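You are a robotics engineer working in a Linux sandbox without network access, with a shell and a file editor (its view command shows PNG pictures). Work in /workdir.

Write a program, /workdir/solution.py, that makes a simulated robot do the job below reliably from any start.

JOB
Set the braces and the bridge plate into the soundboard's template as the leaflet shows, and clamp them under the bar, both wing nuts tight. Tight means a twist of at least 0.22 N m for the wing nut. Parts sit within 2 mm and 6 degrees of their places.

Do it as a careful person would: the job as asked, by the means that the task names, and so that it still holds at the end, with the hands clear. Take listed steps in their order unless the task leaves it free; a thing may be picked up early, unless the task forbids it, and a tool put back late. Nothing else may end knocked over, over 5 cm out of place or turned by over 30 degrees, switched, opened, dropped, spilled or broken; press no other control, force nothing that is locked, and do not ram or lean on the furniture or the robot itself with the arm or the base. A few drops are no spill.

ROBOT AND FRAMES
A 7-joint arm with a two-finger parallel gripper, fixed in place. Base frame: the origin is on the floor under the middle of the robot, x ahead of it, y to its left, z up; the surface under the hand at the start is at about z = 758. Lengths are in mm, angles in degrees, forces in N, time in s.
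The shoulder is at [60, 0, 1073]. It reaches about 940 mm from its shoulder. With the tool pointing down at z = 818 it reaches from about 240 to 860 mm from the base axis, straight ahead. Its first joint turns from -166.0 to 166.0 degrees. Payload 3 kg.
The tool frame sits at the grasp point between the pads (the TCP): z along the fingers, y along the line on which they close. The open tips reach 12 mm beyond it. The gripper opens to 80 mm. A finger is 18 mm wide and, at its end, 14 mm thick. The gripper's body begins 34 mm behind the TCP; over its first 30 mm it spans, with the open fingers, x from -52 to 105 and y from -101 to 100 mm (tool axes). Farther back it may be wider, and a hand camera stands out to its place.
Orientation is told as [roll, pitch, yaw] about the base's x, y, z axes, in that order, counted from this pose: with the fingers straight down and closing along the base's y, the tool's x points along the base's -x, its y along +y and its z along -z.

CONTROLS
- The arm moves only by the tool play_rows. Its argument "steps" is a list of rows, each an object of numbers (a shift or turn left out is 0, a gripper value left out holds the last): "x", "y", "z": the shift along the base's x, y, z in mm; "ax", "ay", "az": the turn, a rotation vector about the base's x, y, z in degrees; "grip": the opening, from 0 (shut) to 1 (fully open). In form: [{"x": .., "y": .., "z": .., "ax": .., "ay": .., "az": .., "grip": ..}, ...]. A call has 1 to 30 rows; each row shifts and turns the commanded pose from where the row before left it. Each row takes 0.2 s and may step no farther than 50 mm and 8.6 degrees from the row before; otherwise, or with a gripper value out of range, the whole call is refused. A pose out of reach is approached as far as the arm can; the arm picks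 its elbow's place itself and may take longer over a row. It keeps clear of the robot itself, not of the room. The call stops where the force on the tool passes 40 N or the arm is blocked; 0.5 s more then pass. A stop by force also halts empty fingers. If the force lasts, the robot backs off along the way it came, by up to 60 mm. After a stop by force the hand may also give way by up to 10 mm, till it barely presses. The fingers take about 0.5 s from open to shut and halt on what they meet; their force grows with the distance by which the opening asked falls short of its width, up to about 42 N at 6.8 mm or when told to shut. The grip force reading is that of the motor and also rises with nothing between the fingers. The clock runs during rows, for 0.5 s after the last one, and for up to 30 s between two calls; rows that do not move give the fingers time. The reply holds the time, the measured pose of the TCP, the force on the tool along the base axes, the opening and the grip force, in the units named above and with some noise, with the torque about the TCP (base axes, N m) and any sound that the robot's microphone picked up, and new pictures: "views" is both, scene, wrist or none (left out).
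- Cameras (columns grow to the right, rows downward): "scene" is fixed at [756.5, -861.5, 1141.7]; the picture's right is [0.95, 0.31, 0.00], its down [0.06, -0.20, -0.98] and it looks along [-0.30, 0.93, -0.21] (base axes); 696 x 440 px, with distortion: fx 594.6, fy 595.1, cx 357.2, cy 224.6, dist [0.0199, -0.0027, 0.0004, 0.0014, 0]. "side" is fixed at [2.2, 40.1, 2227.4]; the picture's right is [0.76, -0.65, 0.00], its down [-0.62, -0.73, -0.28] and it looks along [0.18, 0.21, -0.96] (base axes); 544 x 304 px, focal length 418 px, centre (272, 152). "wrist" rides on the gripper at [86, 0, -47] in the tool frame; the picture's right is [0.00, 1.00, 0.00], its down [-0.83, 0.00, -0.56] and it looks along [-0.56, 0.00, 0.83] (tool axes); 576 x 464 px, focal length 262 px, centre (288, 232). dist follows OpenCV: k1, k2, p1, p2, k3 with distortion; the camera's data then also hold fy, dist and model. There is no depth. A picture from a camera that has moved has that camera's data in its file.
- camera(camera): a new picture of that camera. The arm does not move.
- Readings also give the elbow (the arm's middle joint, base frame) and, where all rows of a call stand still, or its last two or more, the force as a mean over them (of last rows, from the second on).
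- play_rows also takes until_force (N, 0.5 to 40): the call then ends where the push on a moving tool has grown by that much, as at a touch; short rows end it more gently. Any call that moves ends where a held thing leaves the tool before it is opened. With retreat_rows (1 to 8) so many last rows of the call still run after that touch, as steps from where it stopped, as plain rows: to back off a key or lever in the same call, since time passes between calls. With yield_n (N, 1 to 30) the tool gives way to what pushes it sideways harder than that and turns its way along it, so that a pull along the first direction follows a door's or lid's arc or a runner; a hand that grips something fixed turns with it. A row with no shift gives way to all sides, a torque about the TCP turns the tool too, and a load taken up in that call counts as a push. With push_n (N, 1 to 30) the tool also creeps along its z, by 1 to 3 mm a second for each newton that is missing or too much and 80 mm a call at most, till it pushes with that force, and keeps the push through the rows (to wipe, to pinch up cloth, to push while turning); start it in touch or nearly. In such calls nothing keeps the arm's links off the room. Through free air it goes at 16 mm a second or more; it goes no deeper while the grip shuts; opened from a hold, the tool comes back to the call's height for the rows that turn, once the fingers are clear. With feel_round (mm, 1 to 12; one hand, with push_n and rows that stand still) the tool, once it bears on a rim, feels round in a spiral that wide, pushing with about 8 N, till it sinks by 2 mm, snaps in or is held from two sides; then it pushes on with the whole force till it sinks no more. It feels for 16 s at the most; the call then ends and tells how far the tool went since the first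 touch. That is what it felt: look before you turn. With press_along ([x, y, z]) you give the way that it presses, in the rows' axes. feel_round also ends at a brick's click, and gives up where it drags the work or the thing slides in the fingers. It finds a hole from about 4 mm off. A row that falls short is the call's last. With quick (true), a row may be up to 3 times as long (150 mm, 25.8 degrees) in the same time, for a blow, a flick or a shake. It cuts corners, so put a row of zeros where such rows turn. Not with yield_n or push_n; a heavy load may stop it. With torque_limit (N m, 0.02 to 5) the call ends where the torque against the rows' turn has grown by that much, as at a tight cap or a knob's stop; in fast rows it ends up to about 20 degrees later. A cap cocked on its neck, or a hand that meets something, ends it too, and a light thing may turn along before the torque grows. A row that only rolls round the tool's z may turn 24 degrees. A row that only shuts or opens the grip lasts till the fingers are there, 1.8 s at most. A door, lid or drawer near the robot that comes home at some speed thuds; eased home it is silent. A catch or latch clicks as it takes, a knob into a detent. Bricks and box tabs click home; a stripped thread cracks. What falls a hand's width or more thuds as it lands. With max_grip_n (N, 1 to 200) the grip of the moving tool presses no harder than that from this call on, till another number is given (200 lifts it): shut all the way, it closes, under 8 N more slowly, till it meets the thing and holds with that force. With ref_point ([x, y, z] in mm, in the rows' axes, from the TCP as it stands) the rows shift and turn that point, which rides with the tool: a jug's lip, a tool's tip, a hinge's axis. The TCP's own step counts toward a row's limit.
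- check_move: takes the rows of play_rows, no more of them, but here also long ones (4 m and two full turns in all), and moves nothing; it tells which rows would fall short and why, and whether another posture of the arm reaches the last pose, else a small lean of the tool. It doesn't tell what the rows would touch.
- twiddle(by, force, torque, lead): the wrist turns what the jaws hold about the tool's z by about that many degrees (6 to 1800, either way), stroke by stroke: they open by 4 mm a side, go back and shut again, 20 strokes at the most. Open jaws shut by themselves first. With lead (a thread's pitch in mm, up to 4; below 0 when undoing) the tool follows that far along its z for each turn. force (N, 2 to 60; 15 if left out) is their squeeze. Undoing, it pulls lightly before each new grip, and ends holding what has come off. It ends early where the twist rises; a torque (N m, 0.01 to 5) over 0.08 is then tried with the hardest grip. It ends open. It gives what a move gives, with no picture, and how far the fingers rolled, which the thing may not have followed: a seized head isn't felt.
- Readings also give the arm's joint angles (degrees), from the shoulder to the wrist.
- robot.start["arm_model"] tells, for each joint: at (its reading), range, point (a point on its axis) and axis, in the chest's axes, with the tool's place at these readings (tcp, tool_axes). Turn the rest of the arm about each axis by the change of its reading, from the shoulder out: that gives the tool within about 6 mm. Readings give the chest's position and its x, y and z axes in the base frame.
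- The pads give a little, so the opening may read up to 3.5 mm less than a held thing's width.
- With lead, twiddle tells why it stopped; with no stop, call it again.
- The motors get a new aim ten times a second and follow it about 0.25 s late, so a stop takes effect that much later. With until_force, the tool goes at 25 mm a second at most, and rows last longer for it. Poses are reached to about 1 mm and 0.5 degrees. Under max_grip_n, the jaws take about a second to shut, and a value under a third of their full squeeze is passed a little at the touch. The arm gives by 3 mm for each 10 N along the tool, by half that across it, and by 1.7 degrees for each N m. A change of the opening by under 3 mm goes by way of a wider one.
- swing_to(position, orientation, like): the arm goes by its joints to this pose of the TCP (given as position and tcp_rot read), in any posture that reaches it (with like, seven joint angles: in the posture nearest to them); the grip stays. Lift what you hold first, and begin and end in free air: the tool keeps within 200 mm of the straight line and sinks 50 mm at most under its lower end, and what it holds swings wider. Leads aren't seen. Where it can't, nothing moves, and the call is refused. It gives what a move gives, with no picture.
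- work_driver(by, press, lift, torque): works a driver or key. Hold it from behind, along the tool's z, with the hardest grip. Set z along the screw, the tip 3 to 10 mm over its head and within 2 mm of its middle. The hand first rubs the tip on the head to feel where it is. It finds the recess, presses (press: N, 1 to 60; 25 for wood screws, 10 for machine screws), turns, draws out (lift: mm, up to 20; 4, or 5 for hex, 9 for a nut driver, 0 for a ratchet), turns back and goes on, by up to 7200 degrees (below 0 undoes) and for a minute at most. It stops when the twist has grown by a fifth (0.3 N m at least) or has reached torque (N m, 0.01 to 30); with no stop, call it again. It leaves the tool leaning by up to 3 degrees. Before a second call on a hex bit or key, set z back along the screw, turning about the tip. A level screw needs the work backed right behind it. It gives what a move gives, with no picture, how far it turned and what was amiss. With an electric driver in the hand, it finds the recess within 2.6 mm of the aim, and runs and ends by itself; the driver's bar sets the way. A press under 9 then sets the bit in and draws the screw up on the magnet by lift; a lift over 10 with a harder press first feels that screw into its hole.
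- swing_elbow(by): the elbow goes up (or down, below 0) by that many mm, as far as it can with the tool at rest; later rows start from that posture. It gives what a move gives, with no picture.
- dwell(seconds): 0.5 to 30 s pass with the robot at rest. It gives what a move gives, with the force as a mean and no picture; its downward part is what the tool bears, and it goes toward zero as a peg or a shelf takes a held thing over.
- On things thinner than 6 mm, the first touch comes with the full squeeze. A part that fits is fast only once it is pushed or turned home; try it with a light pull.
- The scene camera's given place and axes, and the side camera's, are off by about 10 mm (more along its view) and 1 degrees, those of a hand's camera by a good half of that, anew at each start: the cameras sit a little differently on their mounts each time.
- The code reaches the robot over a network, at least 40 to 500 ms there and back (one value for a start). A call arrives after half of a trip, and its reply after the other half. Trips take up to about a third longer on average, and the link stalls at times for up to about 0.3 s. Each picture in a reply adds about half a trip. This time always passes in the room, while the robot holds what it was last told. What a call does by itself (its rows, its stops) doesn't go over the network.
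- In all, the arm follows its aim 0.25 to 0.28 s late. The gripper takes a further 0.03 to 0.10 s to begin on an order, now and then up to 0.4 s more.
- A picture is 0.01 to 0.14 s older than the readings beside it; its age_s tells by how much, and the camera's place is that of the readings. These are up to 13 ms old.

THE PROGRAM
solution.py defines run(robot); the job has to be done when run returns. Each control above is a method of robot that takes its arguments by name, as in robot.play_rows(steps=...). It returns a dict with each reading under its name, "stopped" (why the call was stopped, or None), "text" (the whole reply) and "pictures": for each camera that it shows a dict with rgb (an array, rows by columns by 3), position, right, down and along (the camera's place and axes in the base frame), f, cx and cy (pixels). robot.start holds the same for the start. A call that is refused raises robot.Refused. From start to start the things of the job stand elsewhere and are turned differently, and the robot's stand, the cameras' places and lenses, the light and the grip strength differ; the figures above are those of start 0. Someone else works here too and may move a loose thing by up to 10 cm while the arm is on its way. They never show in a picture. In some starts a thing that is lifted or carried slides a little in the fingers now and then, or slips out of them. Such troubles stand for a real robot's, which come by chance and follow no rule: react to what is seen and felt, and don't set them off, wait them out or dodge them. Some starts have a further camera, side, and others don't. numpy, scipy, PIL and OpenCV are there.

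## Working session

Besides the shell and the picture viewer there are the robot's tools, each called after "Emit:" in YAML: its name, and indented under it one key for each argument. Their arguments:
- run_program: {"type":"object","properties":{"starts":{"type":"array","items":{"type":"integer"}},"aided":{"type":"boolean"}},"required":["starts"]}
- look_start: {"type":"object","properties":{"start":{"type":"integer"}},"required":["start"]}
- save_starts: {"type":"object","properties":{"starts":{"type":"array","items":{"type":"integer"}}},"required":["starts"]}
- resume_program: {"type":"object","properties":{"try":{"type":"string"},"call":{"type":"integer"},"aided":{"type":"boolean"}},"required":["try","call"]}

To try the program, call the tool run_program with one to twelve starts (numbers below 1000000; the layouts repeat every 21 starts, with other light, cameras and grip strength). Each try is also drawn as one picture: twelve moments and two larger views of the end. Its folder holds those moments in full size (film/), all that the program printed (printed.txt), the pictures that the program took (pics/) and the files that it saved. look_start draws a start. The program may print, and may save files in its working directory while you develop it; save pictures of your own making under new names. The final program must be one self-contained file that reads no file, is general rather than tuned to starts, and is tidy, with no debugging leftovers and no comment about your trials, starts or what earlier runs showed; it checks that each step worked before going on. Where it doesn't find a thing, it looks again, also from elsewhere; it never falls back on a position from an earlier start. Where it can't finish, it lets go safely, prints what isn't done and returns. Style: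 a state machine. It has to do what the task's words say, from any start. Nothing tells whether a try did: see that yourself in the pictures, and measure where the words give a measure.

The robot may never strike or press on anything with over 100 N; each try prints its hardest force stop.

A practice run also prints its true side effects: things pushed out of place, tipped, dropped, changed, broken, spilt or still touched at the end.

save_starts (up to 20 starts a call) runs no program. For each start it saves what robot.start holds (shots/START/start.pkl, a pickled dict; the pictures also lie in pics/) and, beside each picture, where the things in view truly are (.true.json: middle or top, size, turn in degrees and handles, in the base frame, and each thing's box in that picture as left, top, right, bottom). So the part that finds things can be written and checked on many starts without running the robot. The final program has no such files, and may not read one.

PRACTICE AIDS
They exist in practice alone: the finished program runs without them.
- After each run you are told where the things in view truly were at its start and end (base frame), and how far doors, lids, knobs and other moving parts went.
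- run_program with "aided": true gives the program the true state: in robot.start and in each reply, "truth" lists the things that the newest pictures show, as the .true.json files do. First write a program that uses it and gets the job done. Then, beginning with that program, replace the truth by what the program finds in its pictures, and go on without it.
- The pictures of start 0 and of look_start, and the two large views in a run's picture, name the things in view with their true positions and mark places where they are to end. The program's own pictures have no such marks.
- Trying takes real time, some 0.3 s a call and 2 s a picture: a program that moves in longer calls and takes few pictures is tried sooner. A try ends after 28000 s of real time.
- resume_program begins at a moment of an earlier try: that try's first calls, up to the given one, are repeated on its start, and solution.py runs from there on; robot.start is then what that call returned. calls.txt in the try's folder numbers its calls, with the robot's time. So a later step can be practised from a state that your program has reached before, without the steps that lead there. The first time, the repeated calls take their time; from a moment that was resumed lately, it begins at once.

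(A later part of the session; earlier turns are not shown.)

```bash
cd /workdir && cat dev/src/60_job.py
```

```text
# ---------------------------------------------------------------------------- the job

# Poses of the hand: x, y, z, heading, pitch.
CALIBRATION_POSES = [(0, -40, 250, 90, 15), (-30, -20, 170, 170, 10), (40, 0, 140, 90, 28),
                     (40, -70, 130, 90, -10), (100, -20, 170, 10, 10)]
SURVEY_POSES = [(250, -170, 250, 90, 12), (460, -170, 250, 80, 12), (450, 60, 250, 70, 12),
                (260, 70, 250, 80, 12), (-240, -150, 250, 90, 12), (-400, -150, 250, 105, 12),
                (-330, 40, 250, 110, 12)]
BOARD_POSES = [(-110, -50, 170, 90, 18), (0, 40, 170, 90, 18), (110, -50, 170, 90, 18),
               (0, -170, 170, 90, 12)]
SEARCH_SHIFTS = [(0, 0, 0, 0, 0), (50, 40, -40, -25, 5), (-50, 40, -40, 25, 5)]
NOTCH_TRIALS = (0, 0, 0.5, -0.5, 0, 1, -1, 0.5, -0.5, 1.5, -1.5, 0, 2, -2, 1, -1, 2.7, -2.7)
PARKING_POSE = (0, -60, 330, 90, 0)
LOOKING_GAP = 70.0
TURNING_GAP = 50.0
NEAR_SEAT = (1.5, 1.5, 2, 2, 2, 1)
MAX_SETBACKS = 10
MAX_ROUNDS = 16
MAX_STROKES = 20
NUT_SEAT = BLOCK_TOP + CLAMP.height
TIGHT = 0.4
LIGHT_GRIP, FULL_GRIP = 7, 200


def seats_for(kind, seat):
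    """The poses in which a part fits its seat."""
    yaws = range(0, 360, 30) if kind is NUT else (0,) if kind.mark or kind is PLATE else (0, 180)
    return [seat @ pose(yaw=yaw) for yaw in yaws]


def offset_from(thing, seat):
    """How far the ends and the top of a part are from a seat at most, along x, y and z."""
    kind = thing.kind
    points = [(-kind.length / 2, 0, 0), (kind.length / 2, 0, 0), (0, 0, kind.height)]
    return np.abs(apply(thing.pose, points) - apply(seat, points)).max(0)


def is_seated(thing, seat):
    kind = thing.kind
    if kind is NUT or kind.toppled_from:
        return False
    return min(offset_from(thing, way).max() for way in seats_for(kind, seat)) < (3 if kind is CLAMP else 1.8)


def shows_seated(thing, views):
    """Whether some views show a part in the seat that it is meant to have."""
    seen, support = fit(thing, views, NEAR_SEAT, (7, 4, 2, 1.5))
    return support > 0.45 and is_seated(seen, thing.pose)


def approach_height(kind):
    """How high above its seat a part is clear of what it has to go into."""
    return {BLUE: 23, CLAMP: STUD_TOP - BLOCK_TOP + 8}.get(kind, 10)


class Job:
    """A state machine. Each state is a method that does its work and returns the next state."""

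    def __init__(self, robot):
        self.arm = Arm(robot)
        self.steps = [*SLOTS, (CLAMP, CLAMP_SEAT), *((NUT, pose(x, 0, STUD_TOP)) for x in STUD_X)]
        self.slack_nuts = []    # the nuts on the studs that have yet to be found tight
        self.bench = None
        self.views = []
        self.part = self.grasp = self.slide = None
        self.hold = None        # the tool's pose in the frame of the part that it holds
        self.trail = []         # poses round which the part in work is to be looked for
        self.sources = {}       # for each kind, where a part of it was lifted from
        self.in_doubt = False   # whether the parts in the slots need a look
        self.suspects = []      # those of them that did not look seated
        self.setbacks = self.rounds = self.surveys = 0

    def run(self):
        state = self.find_board
        while state:
            try:
                state = state()
            except (Trouble, self.arm.robot.Refused) as trouble:
                print(f'{state.__name__}: {trouble}')
                self.setbacks += 1
                if state == self.finish:
                    break
                state = self.recover if self.setbacks <= MAX_SETBACKS else self.finish
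        undone = [kind.name for kind, _ in self.steps] + ['tightening a wing nut'] * len(self.slack_nuts)
        if undone:
            print('Not done:', ', '.join(undone))

    # ------------------------------------------------------------------------ helpers

    @property
    def held(self):
        return Thing(self.part.kind, self.arm.tool @ inv(self.hold))

    def travel(self, goal, gap=None):
        """Takes the hand to a pose, gently if it holds something."""
        arm = self.arm
        hand = np.r_[BODY_POINTS, finger_points(round(arm.gap)), finger_points(gap or 0)]
        if self.bench is None:
            path = arc(arm.aim, goal, arm.shoulder)
        elif self.hold is None:
            path = plan_route(arm.aim, goal, self.bench.room(), arm.shoulder, hand, 45)
        else:
            load = Thing(self.part.kind, inv(self.hold)).underside
            path = plan_route(arm.aim, goal, self.bench.room(), arm.shoulder, np.r_[hand, load], 20)
            self.trail += [tool @ inv(self.hold) for tool in path]
        arm.follow(path, [gap])
        arm.raise_elbow()

    def look_from(self, poses):
        views = []
        for tool in poses:
            self.travel(drawn_in(tool, self.arm.shoulder, self.bench and self.bench.room()), FULL_GAP)
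            views.append(self.arm.look())
        return views

    def look_round(self, place, span, sides=(-55, 55)):
        """Views from above of a stretch of some length along a pose's x axis."""
        yaw = bearing(place[:3, 0])
        heading = min((yaw, yaw + 180), key=lambda heading: abs(
            wrist_turn(hand_pose(*place[:3, 3], heading), self.arm.shoulder)))
        return self.look_from([pose(*place[:3, 3], heading) @
                               hand_pose(15 - 0.2 * span + 40 * (side == 0), side, 60 + 0.3 * span, 0)
                               for side in sides])

    def hover(self, hold):
        """Comes above a way to touch the part, and makes sure that the part is still there."""
        tool, room, fingers = self.part.stance @ hold, self.bench.room(), finger_points(LOOKING_GAP)
        height = next((h for h in (50, 65) if room.admits(raised(tool, h), fingers, 5)), 80)
        self.trail = [self.part.pose]
        self.travel(raised(tool, height), LOOKING_GAP)
        view = self.arm.look()
        slack = (0, 1, 0, 0, 0, 1) if self.part.kind is CLAMP else (1.5, 1.5, 0, 0, 0, 2)
        seen, support = fit(self.part, [view], slack, (6, 3, 1.5))
        if self.part.kind is NUT:
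            wings = wing_contrasts(seen.pose, [view])
            support *= wings[[-1, 0, 1]].max() > 0.65 * wings.max()
        if support < 0.15 / (1 if self.part.kind is NUT else 1 + self.setbacks):
            raise Trouble(f'the {self.part.kind.name} is not where it was')
        self.part.pose = seen.pose
        self.surveys = 0
        return seen.stance @ hold

    def come_near(self, tool, gap):
        """Sets the opening, and comes down to just above all that lies round the fingers' goal."""
        arm = self.arm
        above = raised(tool, 6 - self.bench.room().headroom(apply(tool, finger_points(gap)), 8))
        arm.set_gap(gap)
        arm.follow([*line(arm.aim, above, 20), above])
        arm.correct(above, 0.7)

    def come_down(self, tool, gap):
        self.come_near(tool, gap)
        self.arm.lower(tool[2, 3], 5, 5)
        if self.arm.tool[2, 3] > tool[2, 3] + 3:
            raise Trouble('something is in the way of the fingers')
        self.arm.correct(tool, 0.9)

    def check_grip(self):
        if not -3.6 < self.arm.gap - self.grasp.width < (4 if self.grasp.aside else 1.5):
            raise Trouble(f'the {self.part.kind.name} is not between the fingers')

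    def let_go(self):
        self.trail = [self.held.pose]
        self.arm.set_gap(self.grasp.width + 2 * RELEASE_SLACK)
        self.hold = None
        self.arm.rise(40)

    def step_done(self, thing):
        self.bench.seated.append(thing)
        self.steps.pop(0)
        self.trail = []
        self.setbacks = self.rounds = 0

    def candidates(self):
        """The loose things that the next step can use."""
        return [thing for thing in self.bench.loose if thing.kind in postures(self.steps[0][0])]

    # ------------------------------------------------------------------------ looking

    def find_board(self):
        arm = self.arm
        azimuth = bearing(arm.tool[:3, 3] - arm.shoulder)
        board = spot_board(arm.first_view) if not self.setbacks else None
        for radius, turn in product((420, 540), (0, 35, -35, 70, -70, 105, -105)):
            if board is not None:
                break
            place = arm.shoulder + apply(pose(yaw=azimuth + turn), (radius, 0, 0))
            self.travel(hand_pose(*place, azimuth + turn, 10))
            board = spot_board(arm.look())
        if board is None:
            raise Trouble('the template is not seen')
        arm.adopt(board, arm.stated_mount)
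        return self.calibrate

    def calibrate(self):
        self.views = self.look_from([hand_pose(*numbers) for numbers in CALIBRATION_POSES])
        self.arm.adopt(*calibrate(self.views, self.arm.board))
        return self.survey

    def survey(self):
        """Looks over the whole bench, each time from other places."""
        shift = SEARCH_SHIFTS[self.surveys % len(SEARCH_SHIFTS)]
        poses = SURVEY_POSES + (BOARD_POSES if self.bench else [])
        views = self.views + self.look_from([hand_pose(*np.add(numbers, shift)) for numbers in poses])
        self.views = []
        self.surveys += 1
        self.bench = self.bench or Bench(views)
        wanted = [kind for kind, _ in self.steps]
        self.bench.update(views, wanted)
        if len(self.candidates()) == wanted.count(wanted[0]):
            return self.choose
        found = []
        for trail in filter(None, [self.trail, *self.bench.leads()]):
            near = near_views(views, np.mean([place[:3, 3] for place in trail], axis=0))
            if len(near) > 1:
                found.append(trace(wanted[0], trail, near, self.bench.terrain()))
        if not found:
            return self.choose
        self.part = max(found, key=lambda pair: pair[1])[0]
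        self.trail = [self.part.pose]
        return self.search

    def search(self):
        """Looks closely round the trail for the next step's part."""
        kind, seat = self.steps[0]
        points = np.array([place[:3, 3] for place in self.trail])
        middle = pose(*points.mean(0)[:2], min(points[:, 2].min(), 30), bearing(self.trail[-1][:3, 0]))
        span = min(kind.length + norm(np.ptp(points[:, :2], axis=0)) + 30, 330)
        views = self.look_round(middle, span, (-70, 0, 70))
        self.bench.loose = [thing for thing in self.bench.loose if thing is not self.part]
        terrain = self.bench.terrain()
        thing, support = trace(kind, self.trail, views, terrain)
        if kind is not NUT and norm((middle - seat)[:2, 3]) < 60:
            in_seat, its_support = fit(Thing(kind, seat), views, NEAR_SEAT, (7, 4, 2, 1.5))
            if its_support > support - 0.05 and can_rest(in_seat, terrain):
                thing, support = in_seat, its_support
        found = support > (0.3 if kind is NUT else 0.45)
        if found:
            self.bench.add(thing)
        return self.choose if found or self.surveys else self.survey

    def choose(self):
        """Picks the part for the next step, and the way to get hold of it."""
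        self.rounds += 1
        if self.rounds > MAX_ROUNDS or not self.steps + self.slack_nuts:
            return self.finish
        self.arm.unwind(hand_pose(*PARKING_POSE))
        if self.slack_nuts:
            return self.run_nut_down
        kind, seat = self.steps[0]
        seats, shoulder = seats_for(kind, seat), self.arm.shoulder
        rooms = {thing: self.bench.room(thing) for thing in self.candidates()}
        for thing in rooms:
            if is_seated(thing, seat):
                self.bench.loose.remove(thing)
                self.step_done(Thing(kind, seat))
                return self.choose
        if self.suspects:
            return self.reopen
        if not rooms:
            print(f'The {kind.name} is not found.')
            return self.survey if self.surveys < len(SEARCH_SHIFTS) else self.finish
        if self.in_doubt:
            return self.inspect
        goals = {thing: goals_for(thing, seats, room, shoulder) for thing, room in rooms.items()}
        grasps = {thing: plan_grasp(thing, goals[thing], room, shoulder) for thing, room in rooms.items()}
        self.part = min(grasps, key=lambda thing: (
            thing.pose[2, 3] < 5, grasps[thing].cost if grasps[thing] else np.inf))
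        self.grasp = grasps[self.part]
        if self.grasp and self.grasp.cost < EASY + max(5 - 3 * self.setbacks, 0):
            return self.take
        return self.make_room(goals[self.part], rooms[self.part])

    def make_room(self, goals, room):
        """Without an easy grasp, a part that has fallen is rather lifted aside, any other slid."""
        part, shoulder, floor = self.part, self.arm.shoulder, self.bench.floor(self.part)
        has_fallen = part.pose[2, 3] > BOARD_TOP - 2 or part.kind.toppled_from
        stopovers = [place for place in clearings(part.kind, room)
                     if plan_grasp(Thing(part.kind, place), goals, room, shoulder, EASY)]

        def ease(moved):
            grasp = (plan_grasp(moved, goals, room, shoulder, EASY) or
                     has_fallen and plan_detour(moved, stopovers, room, shoulder, EASY))
            return grasp and EASY - grasp.cost

        def nearness(moved):
            gain = norm(part.pose[:2, 3] - shoulder[:2]) - norm(moved.pose[:2, 3] - shoulder[:2])
            return gain > 45 and gain

        limit = self.grasp.cost if self.grasp else np.inf
        self.grasp = plan_detour(part, stopovers, room, shoulder, limit) or self.grasp
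        if self.grasp and has_fallen and self.setbacks % 3 != 2:
            return self.take
        self.slide = plan_slide(part, room, floor, shoulder, ease)
        if not self.slide and self.grasp:
            return self.take
        self.slide = self.slide or plan_slide(part, room, floor, shoulder, nearness)
        if not self.slide:
            raise Trouble(f'the hand has no room at the {part.kind.name}')
        return self.slide_clear

    def inspect(self):
        """Looks over the parts in the slots. Once the bar is on, all but the finger braces lie under it."""
        views = self.look_from([hand_pose(*numbers) for numbers in BOARD_POSES])
        self.suspects = [thing for thing in self.bench.seated
                         if (thing.kind is FINGER or self.steps[0][0] is not NUT) and not shows_seated(thing, views)]
        self.in_doubt = False
        return self.choose

    def reopen(self):
        """Goes back to the step of a part that may have left its slot."""
        self.part = self.suspects.pop()
        self.bench.seated.remove(self.part)
        self.steps.insert(0, (self.part.kind, self.part.pose))
        self.trail = [self.part.pose]
        return self.search

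    # ------------------------------------------------------------------------ handling

    def slide_clear(self):
        """Slides a part that the fingers cannot get round into the open."""
        arm, part = self.arm, self.part
        slide, shift, goal = self.slide
        tool = self.hover(slide.hold)
        self.trail += line(part.pose, goal, 5)
        if slide.play:
            self.come_down(tool, slide.gap)
            start = arm.aim
            arm.play(line(start, shift @ start, 5), until_force=8)
            arm.follow(line(arm.aim, start, 3)[:1])
        elif slide.pinch:
            self.come_down(tool, slide.gap)
            arm.grip(LIGHT_GRIP)
            arm.play(line(arm.aim, raised(shift @ arm.aim, 1), 5), until_force=8)
            arm.set_gap(slide.gap)
        else:
            self.come_near(tool, slide.gap)
            if not arm.lower(tool[2, 3] - 4, 2) or arm.tool[2, 3] > tool[2, 3] + 3:
                raise Trouble(f'the top of the {part.kind.name} is not felt')
            arm.press([arm.aim] * 4, 7)
            top = arm.aim
            for stage in line(top, shift @ top, 16):
                arm.press(line(arm.aim, raised(stage, arm.aim[2, 3] - top[2, 3]), 4), 7)
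                if arm.tool[2, 3] < top[2, 3] - 3:
                    break
        arm.rise(30)
        return self.search

    def take(self):
        arm, part, grasp = self.arm, self.part, self.grasp
        self.in_doubt |= part.pose[2, 3] > BOARD_TOP + 1
        self.come_down(self.hover(grasp.hold), grasp.gap)
        if part.kind.tilt:
            arm.lower(arm.tool[2, 3] - 4, 3, 0.7)
        arm.grip(LIGHT_GRIP if part.kind.tilt else FULL_GRIP)
        self.check_grip()
        offset = step_between(grasp.hold, inv(part.stance) @ arm.tool)
        self.hold = pose(offset[0], 0, offset[2]) @ grasp.hold
        self.bench.loose.remove(part)
        if part.kind is BLUE and offset_from(part, grasp.seat)[:2].max() < 8:
            return self.press_home
        self.sources[part.kind] = part.stance
        arm.rise(12)
        self.check_grip()
        return self.carry

    def carry(self):
        kind = self.part.kind
        if kind is NUT and not self.grasp.aside:
            stud = self.steps[0][1][:3, 3]
            turn = self.stroke_end(stud) + 180 - heading_and_lean(self.hold)[0]
            self.grasp.seat = pose(*stud, turn)
            for place in way_round_board(self.held.pose[:2, 3], stud):
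                turn = bearing(place - self.arm.shoulder[:2]) + 45 - heading_and_lean(self.hold)[0]
                self.travel(pose(*place, 22, turn) @ self.hold)
        self.travel(raised(self.grasp.seat @ self.hold, approach_height(kind)))
        return self.put_aside if self.grasp.aside else {NUT: self.start_nut, BLUE: self.cross}.get(kind, self.seat)

    def line_up(self, attempt):
        """Brings the held part just above its seat. Returns the tool's pose for the seated part."""
        arm, height = self.arm, approach_height(self.part.kind)
        if attempt:
            arm.rise(self.grasp.seat[2, 3] + height - self.held.pose[2, 3])
        self.check_grip()
        goal = self.grasp.seat @ self.hold
        above = raised(goal, height - 3)
        arm.follow([*line(arm.aim, above, 10), above])
        arm.correct(above, 0.5)
        return goal

    def put_aside(self):
        """Lets go of a part in the open, or where a toppled one tips back onto its foot."""
        kind, place = self.part.kind, self.grasp.seat
        self.arm.lower(self.line_up(0)[2, 3] - 14, 3)
        self.arm.rise(1)
        self.let_go()
        if place[2, 3] == BOARD_TOP:
            self.trail = [landing(kind, place).pose]
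        return self.search

    def push_in(self, slack):
        """Lowers the held part and feels round wherever it bears on a rim. Tells whether it is down."""
        arm, goal = self.arm, self.grasp.seat @ self.hold
        tips = apply(goal, finger_points(self.part.kind.width))
        home = goal[2, 3] + max(TEMPLATE_TOP - tips[:, 2].min(), 0)
        for _ in range(4):
            arm.lower(home - 3, 3)
            before = arm.tool[2, 3]
            if before > home + 1:
                arm.press([arm.aim] * 2, 8, feel_round=4 if self.part.kind is CLAMP else 3)
            if norm((arm.tool - goal)[:2, 3]) > 5:
                break
            if arm.tool[2, 3] < home + slack:
                return True
            if arm.tool[2, 3] > before - 1.5:
                break
        return False

    def seat(self):
        for attempt in range(3):
            self.line_up(attempt)
            if self.push_in(1 + 0.5 * attempt):
                return self.check_seated
        self.in_doubt = True
        raise Trouble(f'the {self.part.kind.name} does not go into its place')

    def cross(self):
        """Meshes the notches of the cross braces, one direction after the other.

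        Dragged across its width, the red brace would roll over. So the blue one is set down beside
        the red one's notch until its own takes hold, and only then slid along the red one.
        """
        arm, seat, home = self.arm, self.grasp.seat, self.line_up(0)[2, 3]
        for along in NOTCH_TRIALS:
            above = seat @ pose(along, 3, RED.height + 2) @ self.hold
            arm.rise(above[2, 3] - arm.tool[2, 3])
            arm.correct(above, 0.4)
            arm.lower(home + 4, 2, 1)
            if arm.tool[2, 3] < home + NOTCH_DEPTH + 3:
                break
        else:
            self.in_doubt = True
            raise Trouble('the notches of the cross braces do not mesh')
        if arm.tool[2, 3] > home + NOTCH_DEPTH - 3:
            beside = (inv(seat) @ self.held.pose)[1, 3]
            past, centred = (pose(*seat[:3, 1] * (across - beside)) @ arm.aim for across in (-2.6, 0))
            arm.press([arm.aim, *line(arm.aim, past, 0.6), past, past, *line(past, centred, 0.6)], 4)
        self.push_in(1)
        return self.check_seated

    def press_home(self):
        """Seats the blue brace from where it hangs at the crossing."""
        arm, goal = self.arm, self.grasp.seat @ self.hold
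        for _ in range(2):
            arm.play(line(arm.aim, raised(goal, arm.tool[2, 3] - goal[2, 3]), 1.5), until_force=5)
            if self.push_in(1.5):
                return self.check_seated
        self.in_doubt = True
        raise Trouble(f'the {BLUE.name} does not go into its place')

    def check_seated(self):
        self.let_go()
        self.in_doubt |= self.steps[1][0] is CLAMP
        self.part = Thing(self.part.kind, self.grasp.seat)
        self.bench.loose.append(self.part)
        views = self.look_round(self.part.pose, min(self.part.kind.length, 230))
        return self.choose if shows_seated(self.part, views) else self.search

    # ------------------------------------------------------------------------ the nuts

    def stroke_end(self, stud):
        """The heading at which a clockwise stroke of the wrist ends."""
        return bearing(stud - self.arm.shoulder) - 45

    def start_nut(self):
        """Sets the nut on its stud and turns it under a light push until the thread takes it."""
        arm, axis = self.arm, self.grasp.seat[:2, 3]
        for attempt in range(3):
            goal = self.line_up(attempt)
            arm.lower(goal[2, 3] - 7, 3)
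            if attempt:
                arm.press([arm.aim] * 2, 5, feel_round=2)
            arm.press(screw(arm.aim, axis, 180, 0, 8), 4)
            if arm.tool[2, 3] < goal[2, 3] - 3.5:
                nut = Thing(NUT, pose(*axis, self.held.pose[2, 3], bearing(self.held.pose[:3, 0])))
                arm.set_gap(TURNING_GAP)
                self.hold = None
                self.step_done(nut)
                self.slack_nuts = [thing for thing in self.bench.seated[::-1] if thing.kind is NUT]
                return self.run_nut_down
            arm.rise(approach_height(NUT))
            arm.follow(screw(arm.aim, axis, -180, 0, 8))
        raise Trouble('the wing nut does not go onto its stud')

    def run_nut_down(self):
        """Half a turn at a time, with the fingers on the hub, until the nut is tight."""
        arm, nut = self.arm, self.slack_nuts[0]
        axis, last = nut.pose[:2, 3], self.stroke_end(nut.pose[:3, 3])

        def tool_at(turn):
            return hand_pose(*axis, NUT_SEAT + TIP + 4, last + turn)

        def turn_left():
            return (heading_and_lean(arm.aim)[0] - last + 60) % 360 - 60

        if norm(arm.tool[:2, 3] - axis) > 15 or arm.tool[2, 3] > STUD_TOP + 30:
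            self.travel(raised(tool_at(90), 40), TURNING_GAP)
            arm.lower(tool_at(90)[2, 3], 5, 5)
        arm.follow(line(arm.aim, tool_at(turn_left()), 5))
        arm.correct(tool_at(turn_left()), 0.5)
        for _ in range(MAX_STROKES):
            turn = (bearing(nut.pose[:3, 0]) - last - 30) % 180 + 30
            arm.follow(screw(arm.aim, axis, turn_left() - turn, arm.aim[2, 3] - tool_at(0)[2, 3], 22.5))
            arm.play([arm.aim], [0])
            if arm.gap < NUT.width - 4:
                self.bench.seated.remove(nut)
                self.slack_nuts = []
                self.steps.insert(0, (NUT, pose(*axis, STUD_TOP)))
                self.trail = [nut.pose]
                raise Trouble('the wing nut has come off its stud')
            pace = 22.5 if nut.pose[2, 3] > NUT_SEAT + 2.5 else 9
            tight = (arm.play(screw(arm.aim, axis, turn, turn * THREAD_PITCH / 360, pace), torque_limit=0.2)
                     and self.tighten(axis, turn_left() + 15))
            z = nut.pose[2, 3] - (turn - turn_left()) * THREAD_PITCH / 360
            nut.pose = pose(*axis, max(z, NUT_SEAT), last + turn_left())
            arm.set_gap(TURNING_GAP)
            if tight and z < NUT_SEAT + 4:
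                arm.rise(45)
                self.slack_nuts.pop(0)
                return self.choose
            if tight:
                break
        raise Trouble('the wing nut does not get tight on the bar')

    def tighten(self, axis, angle):
        """Turns on in small steps, by an angle at most. Tells whether the nut is tight."""
        arm = self.arm
        for tool in screw(arm.aim, axis, max(angle, 3), 0, 3):
            if arm.reading['torque'][2] > TIGHT - 0.05 and arm.twist() > TIGHT:
                return True
            arm.follow([tool])
        return False

    # ------------------------------------------------------------------------ trouble and end

    def clear_hand(self):
        """Sets what the hand holds down where it came from, and lifts the empty hand."""
        arm = self.arm
        if self.hold is not None and arm.gap > self.grasp.width - 3.6:
            kind, room = self.part.kind, self.bench.room()
            ways = [place @ self.hold for place in (self.sources[kind], *clearings(kind, room))]
            back = next((tool for tool in ways if within_reach(tool, arm.shoulder) and
                         room.admits(tool, finger_points(self.grasp.gap), 1)), ways[0])
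            self.travel(raised(back, 15))
            arm.lower(back[2, 3] - 4, 3)
            self.let_go()
        elif self.hold is not None:
            self.trail = last_stretch(self.trail, self.held.pose)
        elif arm.gap > 1:
            arm.set_gap(arm.gap + 2 * RELEASE_SLACK)
        self.hold = None
        arm.rise(max(130 - arm.tool[2, 3], 0) if self.bench else 0)

    def recover(self):
        had_part = self.hold is not None
        self.clear_hand()
        if self.bench is None:
            self.arm.adopt(np.eye(4), self.arm.stated_mount)
            return self.find_board
        self.arm.unwind(hand_pose(*PARKING_POSE))
        if self.slack_nuts:
            return self.run_nut_down
        near_first = self.steps[0][0] is NUT
        return self.search if self.trail and (had_part or self.setbacks % 2 == near_first) else self.survey

    def finish(self):
        try:
            self.clear_hand()
        except Trouble:
            self.arm.lower(TIP, 3, 5)
            self.arm.set_gap(self.arm.gap + 2 * RELEASE_SLACK)
            self.hold = None
        if self.bench:
            self.travel(hand_pose(*PARKING_POSE), FULL_GAP)


def run(robot):
    Job(robot).run()
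```

```bash
cd /workdir && cat dev/src/50_arm.py && cat dev/tail_log.py && cat dev/tail_x15.py
```

```text
# ---------------------------------------------------------------------------- the arm

FELL_SHORT = 'out of reach, approached as far as the arm can'


class Arm:
    """Moves the tool to poses in the board frame and takes pictures."""

    def __init__(self, robot):
        self.robot = robot
        self.reading = robot.start
        # The stated mount may lie ahead of the nominal one, along the camera's view.
        nominal = self.read_pose() @ NOMINAL_MOUNT
        ahead = (robot.start['pictures']['wrist']['position'][2] - nominal[2, 3]) / nominal[2, 2]
        self.stated_mount = NOMINAL_MOUNT @ pose(z=ahead)
        self.board, self.mount = np.eye(4), self.stated_mount
        self.bias = np.zeros(6)
        self.first_view = self.view_of(robot.start)
        self.aim = self.tool
        model = robot.start['arm_model']
        self.shoulder_in_base = np.add(robot.start['chest position'], model['point'][0])

    def read_pose(self):
        return hand_pose(*self.reading['position'], *self.reading['tcp_rot'][::-1])

    @property
    def tool(self):
        """The measured pose of the tool, in agreement with the camera's poses."""
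        return inv(self.board) @ stepped(self.read_pose(), self.bias)

    @property
    def shoulder(self):
        return apply(inv(self.board), self.shoulder_in_base)

    @property
    def gap(self):
        return self.reading['finger_gap']

    @property
    def force(self):
        """The force on the tool in the board's axes."""
        return self.board[:3, :3].T @ self.reading.get('mean force', self.reading['contact_force'])

    def adopt(self, board, mount):
        self.aim = inv(board) @ self.board @ self.aim
        self.board, self.mount = board, mount

    def view_of(self, reply):
        view = View(reply['pictures']['wrist'], self.gap, self.stated_mount, self.board, self.mount)
        self.bias = step_between(self.read_pose(), view.tool_in_base)
        return view

    def look(self):
        """Lets the arm come to rest and takes a picture."""
        self.play([self.aim], views='wrist')
        return self.view_of(self.reading)

    def rows(self, path, gaps=None):
        rows = []
        for i, (start, end) in enumerate(zip([self.aim, *path], path)):
            step = step_between(self.board @ start, self.board @ end)
            rows.append(dict(zip(('x', 'y', 'z', 'ax', 'ay', 'az'), map(float, step))))
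            if gaps is not None and i < len(gaps) and gaps[i] is not None:
                rows[-1]['grip'] = float(np.clip(gaps[i] / FULL_GAP, 0, 1))
        return rows

    def play(self, path, gaps=None, **options):
        """Goes through poses, one in each row. Returns why it stopped early, or None."""
        rows = self.rows(path, gaps)
        for first in range(0, len(rows), 30):
            self.reading = self.robot.play_rows(steps=rows[first:first + 30], **options)
            stopped = self.reading['stopped'] or self.reading.get(FELL_SHORT)
            if stopped:
                self.aim = self.tool
                if 'left the tool' in stopped:
                    raise Trouble('the part has left the hand')
                return stopped
        self.aim = self.tool if 'push_n' in options else path[-1]
        return None

    def follow(self, path, gaps=None, **options):
        stopped = self.play(path, gaps, **options)
        if stopped:
            raise Trouble(f'the arm was stopped ({stopped})')

    def raise_elbow(self):
        """Left alone, the elbow drifts to one side until the first joint runs out of travel."""
        if abs(self.reading['joint angles'][2]) > 20:
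            self.reading = self.robot.swing_elbow(by=300)
            self.aim = self.tool

    def unwind(self, place):
        """Takes an arm that is wound up back to its plain posture, at a place high in the air."""
        if abs(self.reading['joint angles'][2]) > 70:
            high = raised(self.aim, max(place[2, 3] - self.aim[2, 3], 0))
            self.play(line(self.aim, high) + arc(high, place, self.shoulder))
            position, orientation = self.reading['position'], self.reading['tcp_rot']
            like = [bearing(position - self.shoulder_in_base), 10, 0, 110, 0, 60, -45]
            with suppress(self.robot.Refused):
                self.reading = self.robot.swing_to(position=position, orientation=orientation, like=like)
            self.aim = self.tool

    def set_gap(self, gap):
        self.follow([self.aim], [gap])

    def grip(self, force):
        self.follow([self.aim], [0], max_grip_n=force)

    def rise(self, height):
        self.follow(line(self.aim, raised(self.aim, height), 15))

    def correct(self, goal, tolerance):
        """Makes up for the error with which the free arm has come to rest at a goal."""
        for bound in tolerance * np.array([1, 2, 3]):
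            error = step_between(self.tool, goal)
            if norm(error[:3]) < bound and norm(error[3:]) < bound / 2:
                return
            self.aim = self.tool
            if self.play([*line(self.aim, goal, 3), goal], until_force=5):
                return

    def lower(self, z, force, pace=1.5):
        """Goes straight down to a height. Tells whether it touched something on the way."""
        goal = raised(self.aim, z - self.tool[2, 3])
        return self.play(line(self.aim, goal, pace), until_force=force) is not None

    def press(self, path, force, **options):
        """Goes through poses while pushing straight down. Returns why it stopped early, or None."""
        return self.play(path, push_n=force, press_along=[0, 0, -1], **options)

    def twist(self):
        """The torque against a clockwise turn, as a mean of some readings."""
        torques = []
        for _ in range(3):
            self.follow([self.aim])
            torques.append(self.reading['torque'][2])
        return np.mean(torques)



import pickle,time,sys,inspect
np.set_printoptions(precision=2,suppress=True,linewidth=250)
_LOG=open('log.txt','w'); _FITS=[]; _SHOTS=[]; _J={}
def _log(*a): print(*a,file=_LOG,flush=True)
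def _who():
    return '/'.join(f.function for f in inspect.stack(0)[2:7][::-1] if f.function not in('run','_play','_fit','follow','<module>','_state','<listcomp>'))
_fit0=fit
def _fit(thing,views,slack,*a,**k):
    out=_fit0(thing,views,slack,*a,**k); who=_who()
    if 'find_' not in who and 'trace' not in who:
        _log('   fit',who,thing.kind.name[:12],step_between(np.eye(4),inv(thing.pose)@out[0].pose),round(out[1],2),'pics',[v.index for v in views])
        _FITS.append((who,thing.kind.name+'~'*postures(thing.kind.toppled_from or thing.kind).index(thing.kind),thing.pose.copy(),out[0].pose.copy(),out[1],[v.index for v in views]))
    return out
fit=_fit
_trace0=trace
def trace(kind,trail,views,terrain):
    th,s=_trace0(kind,trail,views,terrain); j=_J['job']
    _log('   trace',kind.name[:12],'from',trail[0][:3,3],'to',trail[-1][:3,3],round(bearing(trail[-1][:3,0])),'->',th.pose[:3,3],Rotation.from_matrix(th.pose[:3,:3]).as_euler('xyz',degrees=True),(('','ON WINGS','SIDE+','SIDE-') if kind is NUT else ('','LYING','ON BACK'))[postures(kind).index(th.kind)],round(s,2),'pics',[v.index for v in views])
    _FITS.append(('trace',kind.name+'~'*postures(kind).index(th.kind),trail[-1],th.pose.copy(),s,[v.index for v in views],trail,[(x.kind.name,x.pose.copy()) for x in j.bench.loose+j.bench.seated]))
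    return th,s
_view0=Arm.view_of
def _view(self,reply):
    v=_view0(self,reply); v.index=len(_SHOTS)
    shot=dict(reply['pictures']['wrist']); shot['rgb']=cv2.imencode('.png',np.ascontiguousarray(shot['rgb']))[1]
    _SHOTS.append((shot,self.gap,_J.get('state'))); return v
Arm.view_of=_view
_play0=Arm.play
def _play(self,path,gaps=None,**o):
    try: st=_play0(self,path,gaps,**o)
    except Exception as e:
        _log('   EXC',_who(),e,'at',self.tool[:3,3],'gap',self.gap,'t',self.reading['clock'],self.reading['stopped']); raise
    if st or (set(o)-{'views'}):
        j=_J['job']; ref=j.grasp.seat@j.hold if j.hold is not None and j.grasp and _J['state'] in('seat','start_nut','press_home','cross') else path[-1]
        _log('   play',_who(),{k:v for k,v in o.items()},(st or '').split(';')[0].replace('the force on the tool changed by as much as was asked','TOUCH')[8:90],step_between(ref,self.tool),'F',self.force,'T',self.reading['torque'],'gap',self.gap)
    if 'sound' in self.reading['text']: _log('   SOUND',[l for l in self.reading['text'].split('\n') if 'sound' in l])
    return st
Arm.play=_play
def _wrap_state(name):
    f=getattr(Job,name)
    def _state(self):
        _J['state']=name; _J['job']=self; t=time.process_time()
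        _log(name,self.steps[0][0].name if self.steps else '','t',self.arm.reading['clock'],'pic',len(_SHOTS))
        try: nxt=f(self)
        except Exception as e: _log('  TROUBLE',e); raise
        finally:
            pickle.dump(dict(shots=_SHOTS,fits=_FITS,board=self.arm.board,mount=self.arm.mount,stated=self.arm.stated_mount,shoulder=self.arm.shoulder),open('log.pkl','wb'))
        if name=='survey':
            _log('   loose',[(x.kind.name[:6],*np.round(x.pose[:3,3]).astype(int).tolist(),round(bearing(x.pose[:3,0]))) for x in self.bench.loose],'cpu',round(time.process_time()-t))
            _FITS.append(('bench',[(x.kind.name,x.pose.copy()) for x in self.bench.loose],[(x.kind.name,x.pose.copy()) for x in self.bench.seated],[k.name for k,_ in self.steps],len(_SHOTS)))
        if name=='choose' and nxt in(self.take,self.slide_clear):
            g=self.grasp; _log('   part',self.part.pose[:3,3],round(bearing(self.part.pose[:3,0])),'grasp',g and (g.hold[:3,3],round(heading_and_lean(g.hold)[0]),heading_and_lean(g.hold)[1][:2],g.gap,round(g.cost,1)),'slide',nxt==self.slide_clear and (self.slide[0].play,self.slide[0].skew,heading_and_lean(self.slide[0].hold)[1][:2],self.slide[1][:2,3]),'cpu',round(time.process_time()-t))
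        return nxt
    _state.__name__=name; setattr(Job,name,_state)
for _n in ('find_board calibrate survey choose slide_clear take carry seat check_seated start_nut run_nut_down recover finish inspect put_aside search press_home cross reopen').split():
    if hasattr(Job,_n): _wrap_state(_n)
_JLOG=open('joints.txt','w')
_play1=Arm.play
def _play(self,path,gaps=None,**o):
    try: return _play1(self,path,gaps,**o)
    finally: print(self.reading['clock'],_J.get('state'),self.reading['joint angles'],self.reading['elbow'],self.reading['position'],self.reading['tcp_rot'][2],*[v for k,v in self.reading.items() if 'out of reach' in k],file=_JLOG,flush=True)
Arm.play=_play

_rng=np.random.default_rng(); _N=[0]
_init15=Job.__init__
def _i15(self,robot):
    _init15(self,robot); self.steps.pop(0)
Job.__init__=_i15
_cs15=Job.check_seated
def check_seated(self):
    if self.part.kind is not BLUE: return _cs15(self)
    arm=self.arm; goal=self.grasp.seat@self.hold
    _N[0]+=1; _log('RESULT',round(arm.tool[2,3]-goal[2,3],1))
    if _N[0]>=10: self.let_go(); return self.finish
    self.setbacks=self.rounds=0
    arm.play([raised(arm.aim,1),raised(arm.aim,1)]); arm.aim=arm.tool
    arm.play(line(arm.aim,raised(arm.aim,20),2),yield_n=1); arm.aim=arm.tool
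    arm.rise(30)
    red=self.bench.seated[-1]; seen,s=fit(red,[arm.look()],(1,1,0.3,3,0.3,0.5),(5,3,1.5))
    if s<0.4 or not is_seated(seen,red.pose):
        self.in_doubt=True; raise Trouble('RED PULLED OUT')
    e=_rng.normal()*0.4; self.hold=pose(e-_J.get('e',0))@self.hold; _J['e']=e
    return self.cross
Job.check_seated=check_seated
```

```bash
cd /workdir && cat dev/src/10_model.py
```

```text
"""Dry fit of a soundboard: set the bridge plate and the braces, then clamp them under the bar.

Lengths are in mm and angles in degrees. Poses are 4 x 4 matrices. Once the hand camera is
calibrated they are given in the board frame: its origin lies on the bench under the middle of
the work board, x points to the neck end, y to the side of the red dot, and z up.
"""
from collections import namedtuple
from contextlib import suppress
from dataclasses import dataclass, replace
from functools import cache, cached_property
from itertools import product

import cv2
import numpy as np
from numpy.linalg import inv, norm
from scipy.ndimage import gaussian_filter1d, map_coordinates
from scipy.optimize import least_squares
from scipy.spatial.transform import Rotation


class Trouble(Exception):
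    """A step did not work."""


# ---------------------------------------------------------------------------- geometry

def pose(x=0.0, y=0.0, z=0.0, yaw=0.0, pitch=0.0, roll=0.0):
    matrix = np.eye(4)
    matrix[:3, :3] = Rotation.from_euler('xyz', [roll, pitch, yaw], degrees=True).as_matrix()
    matrix[:3, 3] = x, y, z
    return matrix


def motion(step):
    """The pose of a shift and a rotation vector, given as six numbers."""
    matrix = np.eye(4)
    matrix[:3, :3] = Rotation.from_rotvec(step[3:], degrees=True).as_matrix()
    matrix[:3, 3] = step[:3]
    return matrix


def step_between(start, end):
    """The shift and the rotation vector from one pose to another, in their common frame."""
    turn = Rotation.from_matrix(end[:3, :3] @ start[:3, :3].T).as_rotvec(degrees=True)
    return np.r_[end[:3, 3] - start[:3, 3], turn]


def stepped(start, step):
    """The inverse of step_between."""
    end = motion(step)
    end[:3, :3] = end[:3, :3] @ start[:3, :3]
    end[:3, 3] += start[:3, 3]
    return end


def raised(start, height):
    return pose(z=height) @ start


def apply(matrix, points):
    return np.asarray(points, float) @ matrix[:3, :3].T + matrix[:3, 3]


def bearing(vector):
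    return float(np.degrees(np.arctan2(vector[1], vector[0])))


def wrap(angle):
    return (angle + 180) % 360 - 180


def rectangle(length, width):
    return np.array([[-1, -1], [1, -1], [1, 1], [-1, 1]]) * [length / 2, width / 2]


def circle(radius, corners):
    angles = np.arange(corners) * 2 * np.pi / corners
    return radius * np.c_[np.cos(angles), np.sin(angles)]


def at_height(points, z):
    return np.c_[points, np.broadcast_to(z, len(points))]


def lattice(xs, ys, zs, spacing):
    """Points that fill a box."""
    axes = [np.linspace(low, high, int(np.ceil((high - low) / spacing)) + 1)
            for low, high in (xs, ys, zs)]
    return np.stack(np.meshgrid(*axes), -1).reshape(-1, 3)


class Prism:
    """A convex polygon drawn out along a vector."""

    def __init__(self, polygon, extent):
        polygon = np.asarray(polygon, float)
        n = len(polygon)
        self.corners = np.r_[polygon, polygon + extent]
        faces = [range(n), range(n, 2 * n)]
        faces += [(i, (i + 1) % n, n + (i + 1) % n, n + i) for i in range(n)]
        self.faces = [self.corners[list(face)] for face in faces]
        normals = []
        for face in self.faces:
            normal = np.cross(face[1] - face[0], face[2] - face[1])
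            outward = np.sign(normal @ (face.mean(0) - self.corners.mean(0)))
            normals.append(normal * outward / norm(normal))
        self.normals = np.array(normals)
        # Each edge: its two corners and its two faces.
        self.edges = [edge for i in range(n) for edge in (
            (i, (i + 1) % n, 0, 2 + i), (n + i, n + (i + 1) % n, 1, 2 + i),
            (i, n + i, 2 + i, 2 + (i - 1) % n))]

    def moved(self, matrix):
        polygon, far_end = np.split(apply(matrix, self.corners), 2)
        return Prism(polygon, far_end[0] - polygon[0])


def slab(outline, bottom, top):
    return Prism(at_height(outline, bottom), (0, 0, top - bottom))


def upright(profile, width):
    """A prism whose profile stands in the x-z plane."""
    return Prism([(x, -width / 2, z) for x, z in profile], (0, width, 0))


# ---------------------------------------------------------------------------- the kit

@dataclass(frozen=True, eq=False)
class Kind:
    """A kind of part. Its frame: x along its length, the origin in the middle of its underside."""
    name: str
    length: float
    width: float
    height: float
    solids: tuple
    colour: str = 'spruce'
    mark: str = None
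    toppled_from: 'Kind' = None
    tilt: float = 0.0       # of a toppled nut's axis, from the vertical toward x

    def top(self, x):
        """Its height at x along its length."""
        if self.colour != 'spruce' or self.toppled_from:
            return self.height
        half = self.length / 2
        return float(np.interp(abs(x), [half - taper(self.length), half], [self.height, BRACE_END]))


def taper(length):
    return min(38.0, 0.3 * length)


def brace_profile(length, height):
    end, flat = length / 2, length / 2 - taper(length)
    return np.array([(-end, 0), (end, 0), (end, BRACE_END), (flat, height), (-flat, height),
                     (-end, BRACE_END)])


def brace(name, length, width, height, mark=None):
    solids = [upright(brace_profile(length, height), width)]
    if mark:
        solids.append(slab(rectangle(16, width) + (MARK_X, 0), height - 6, height))
    return Kind(name, length, width, height, tuple(solids), mark=mark)


def set_down(solids, turn):
    """A turn, raised so that the solids turned by it touch the floor."""
    return raised(turn, -min(apply(turn, solid.corners)[:, 2].min() for solid in solids))


def toppled_nut(tilt, roll):
    turn = set_down(NUT.solids, pose(roll=roll) @ pose(pitch=tilt) @ pose(z=-HUB_HEIGHT, yaw=90))
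    solids = tuple(solid.moved(turn) for solid in NUT.solids)
    size = np.ptp(np.concatenate([solid.corners for solid in solids]), axis=0)
    return Kind(NUT.name, *np.round(size).astype(int).tolist(), solids, NUT.colour, None, NUT, tilt)


@cache
def postures(kind):
    """A kind of part, upright and as it may lie after a fall.

    A tall brace lies on its side (its foot toward -y) or on its back, a nut on both wings or on one.
    """
    if kind is NUT:
        return [kind, toppled_nut(123, 0), toppled_nut(90, 20), toppled_nut(90, -20)]
    if kind.colour != 'spruce' or kind.width > kind.height:
        return [kind]
    name, length, width, height = kind.name, kind.length, kind.width, kind.height
    on_side = slab(brace_profile(length, height) - (0, height / 2), 0, width)
    on_back = upright((0, height) - brace_profile(length, height), width)
    return [kind, Kind(name, length, height, width, (on_side,), toppled_from=kind),
            Kind(name, length, width, height, (on_back,), toppled_from=kind)]


def plate_outline(margin=0.0):
    long, short = 60 + margin * 2.41, 36 + margin * 0.41
    return np.array([(-long, -12 - margin), (long, -12 - margin),
                     (short, 12 + margin), (-short, 12 + margin)])


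def wing(side):
    return upright([(side * x, z) for x, z in
                    [(7, 0.8), (11.8, 3.1), (18.9, 12.3), (18.5, 18.5), (14, 18.9), (7, 9.6)]], 2.8)


BRACE_END = 7.0
MARK_X, NOTCH_X, NOTCH_DEPTH = 66.0, 30.0, 8.0
HUB_HEIGHT = 9.5
RED = brace('red-marked cross brace', 230, 8, 16, 'red')
BLUE = brace('blue-marked cross brace', 230, 8, 16, 'blue')
SHOULDER = brace('wide shoulder brace', 160, 12, 16)
LONG_BAR = brace('long tone bar', 150, 8, 16)
SHORT_BAR = brace('short tone bar', 118, 8, 16)
GRAFT = brace('flat neck graft', 96, 18, 9)
FINGER = brace('finger brace', 40, 7, 13)
PLATE = Kind('bridge plate', 120, 24, 5, (slab(plate_outline(), 0, 5),), 'red')
CLAMP = Kind('clamp bar', 434, 28, 18, (slab(rectangle(434, 28), 0, 18),), 'brown')
NUT = Kind('wing nut', 38, 16, 19, (slab(circle(8, 12), 0, HUB_HEIGHT), wing(1), wing(-1)), 'steel')
REST = Kind('bridge plate rest', 100, 36, 14,
            (slab(rectangle(100, 36), 0, 4),
             *(slab(rectangle(5, 28) + (x, 0), 4, 14) for x in (-26, 26))), 'brown')

LEAFLET_SLOPE = 0.51
BOARD_TOP, SLOT_FLOOR, TEMPLATE_TOP, BLOCK_TOP, STUD_TOP = 18.0, 20.5, 24.0, 36.2, 68.0
SLOT_PLAY = 0.5
STUD_X = (-202.0, 202.0)
BOARD_SIZE = (450, 284)
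FIXTURE = [slab(rectangle(*BOARD_SIZE), 0, BOARD_TOP),
           *(slab(rectangle(24, 28) + (x, 0), BOARD_TOP, BLOCK_TOP) for x in STUD_X),
           *(slab(circle(4, 8) + (x, 0), BLOCK_TOP, STUD_TOP) for x in STUD_X)]
HALF_TEMPLATE = np.array([(-175, 30), (-171, 60), (-150, 99), (-120, 122), (-90, 129), (-50, 127), (-25, 117),
                          (25, 87), (48, 82), (120, 96), (148, 89), (166, 71), (174, 35)])
TEMPLATE = np.r_[HALF_TEMPLATE, HALF_TEMPLATE[::-1] * (1, -1)]
SOUND_HOLE = circle(34, 24) + (76, 0)
THREAD_PITCH = 1.25
DOTS = {'red': np.array([60, 59.5, TEMPLATE_TOP]), 'blue': np.array([60, -59.5, TEMPLATE_TOP])}
CROSSING = np.array([18.05, 0.0])

# The leaflet's order. Within its last step for braces the low graft goes first, since a finger
# does not fit between the two.
SLOTS = [
    (PLATE, pose(-48, 0, SLOT_FLOOR, -90)),
    (RED, pose(-3.16, -21.21, SLOT_FLOOR, 45)),
    (BLUE, pose(-3.16, 21.21, SLOT_FLOOR, -45)),
    (LONG_BAR, pose(-98, 6, SLOT_FLOOR, -75)),
    (SHORT_BAR, pose(-130, -14, SLOT_FLOOR, -72)),
    (FINGER, pose(-30.7, 92.7, SLOT_FLOOR, 45)),
    (FINGER, pose(-2.44, 64.43, SLOT_FLOOR, 45)),
    (FINGER, pose(-30.7, -92.7, SLOT_FLOOR, -45)),
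    (FINGER, pose(-2.44, -64.43, SLOT_FLOOR, -45)),
    (GRAFT, pose(153.1, 0, SLOT_FLOOR, 90)),
    (SHOULDER, pose(126.1, 0, SLOT_FLOOR, 90)),
]
CLAMP_SEAT = pose(z=BLOCK_TOP)


@dataclass(eq=False)
class Thing:
    """A part as it was last seen."""
    kind: Kind
    pose: np.ndarray

    @property
    def corners(self):
        return [apply(self.pose, solid.corners) for solid in self.kind.solids]

    @property
    def stance(self):
        """Its pose without any tilt about its length, as it will be between the pads."""
        middle, axis = pose(z=self.kind.height / 2), self.pose[:3, 0]
        return pose(*(self.pose @ middle)[:3, 3], bearing(axis), -np.degrees(np.arcsin(axis[2]))) @ inv(middle)

    @property
    def underside(self):
        x, y = self.kind.length / 2, self.kind.width / 2
        return apply(self.pose, lattice((-x, x), (-y, y), (0, 0), 4))


# ---------------------------------------------------------------------------- the hand

DOWN = np.diag([-1.0, 1.0, -1.0, 1.0])
NOMINAL_MOUNT = np.array([[0, -0.8267, -0.5626, 85.7], [1, 0, 0, 0],
                          [0, -0.5626, 0.8267, -47.3], [0, 0, 0, 1]])
FULL_GAP = 80.0
TIP = 12.2
PAD_HALF_WIDTH = 9.0
# Sections of a finger: z, its inner and its outer face from the pad, and half of its width.
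FINGER_LEVELS = [(TIP, 0, 14, 9), (-7, 0, 15, 9), (-26, 4, 28, 11), (-45, 0, 28, 12)]


def hand_pose(x, y, z, heading, pitch=0.0, roll=0.0):
    """The tool pointing down, its camera looking toward the heading."""
    return pose(x, y, z, heading, pitch, roll) @ DOWN


def heading_and_lean(tool):
    """Splits a tool pose into a turn about the vertical and a lean (a rotation vector)."""
    axis = np.cross([0, 0, -1.0], tool[:3, 2])
    lean = axis / max(norm(axis), 1e-9) * np.degrees(np.arccos(np.clip(-tool[2, 2], -1, 1)))
    level = Rotation.from_rotvec(-lean, degrees=True).apply(-tool[:3, 0])
    return bearing(level), lean


def finger_blocks(gap):
    """Convex pieces that enclose the two fingers, as corner points in the tool frame."""
    return [np.array([(sx * half, side * (gap / 2 + y), z) for z, inner, outer, half in pair
                      for y in (inner, outer) for sx in (-1, 1)])
            for side in (-1, 1) for pair in zip(FINGER_LEVELS, FINGER_LEVELS[1:])]
```

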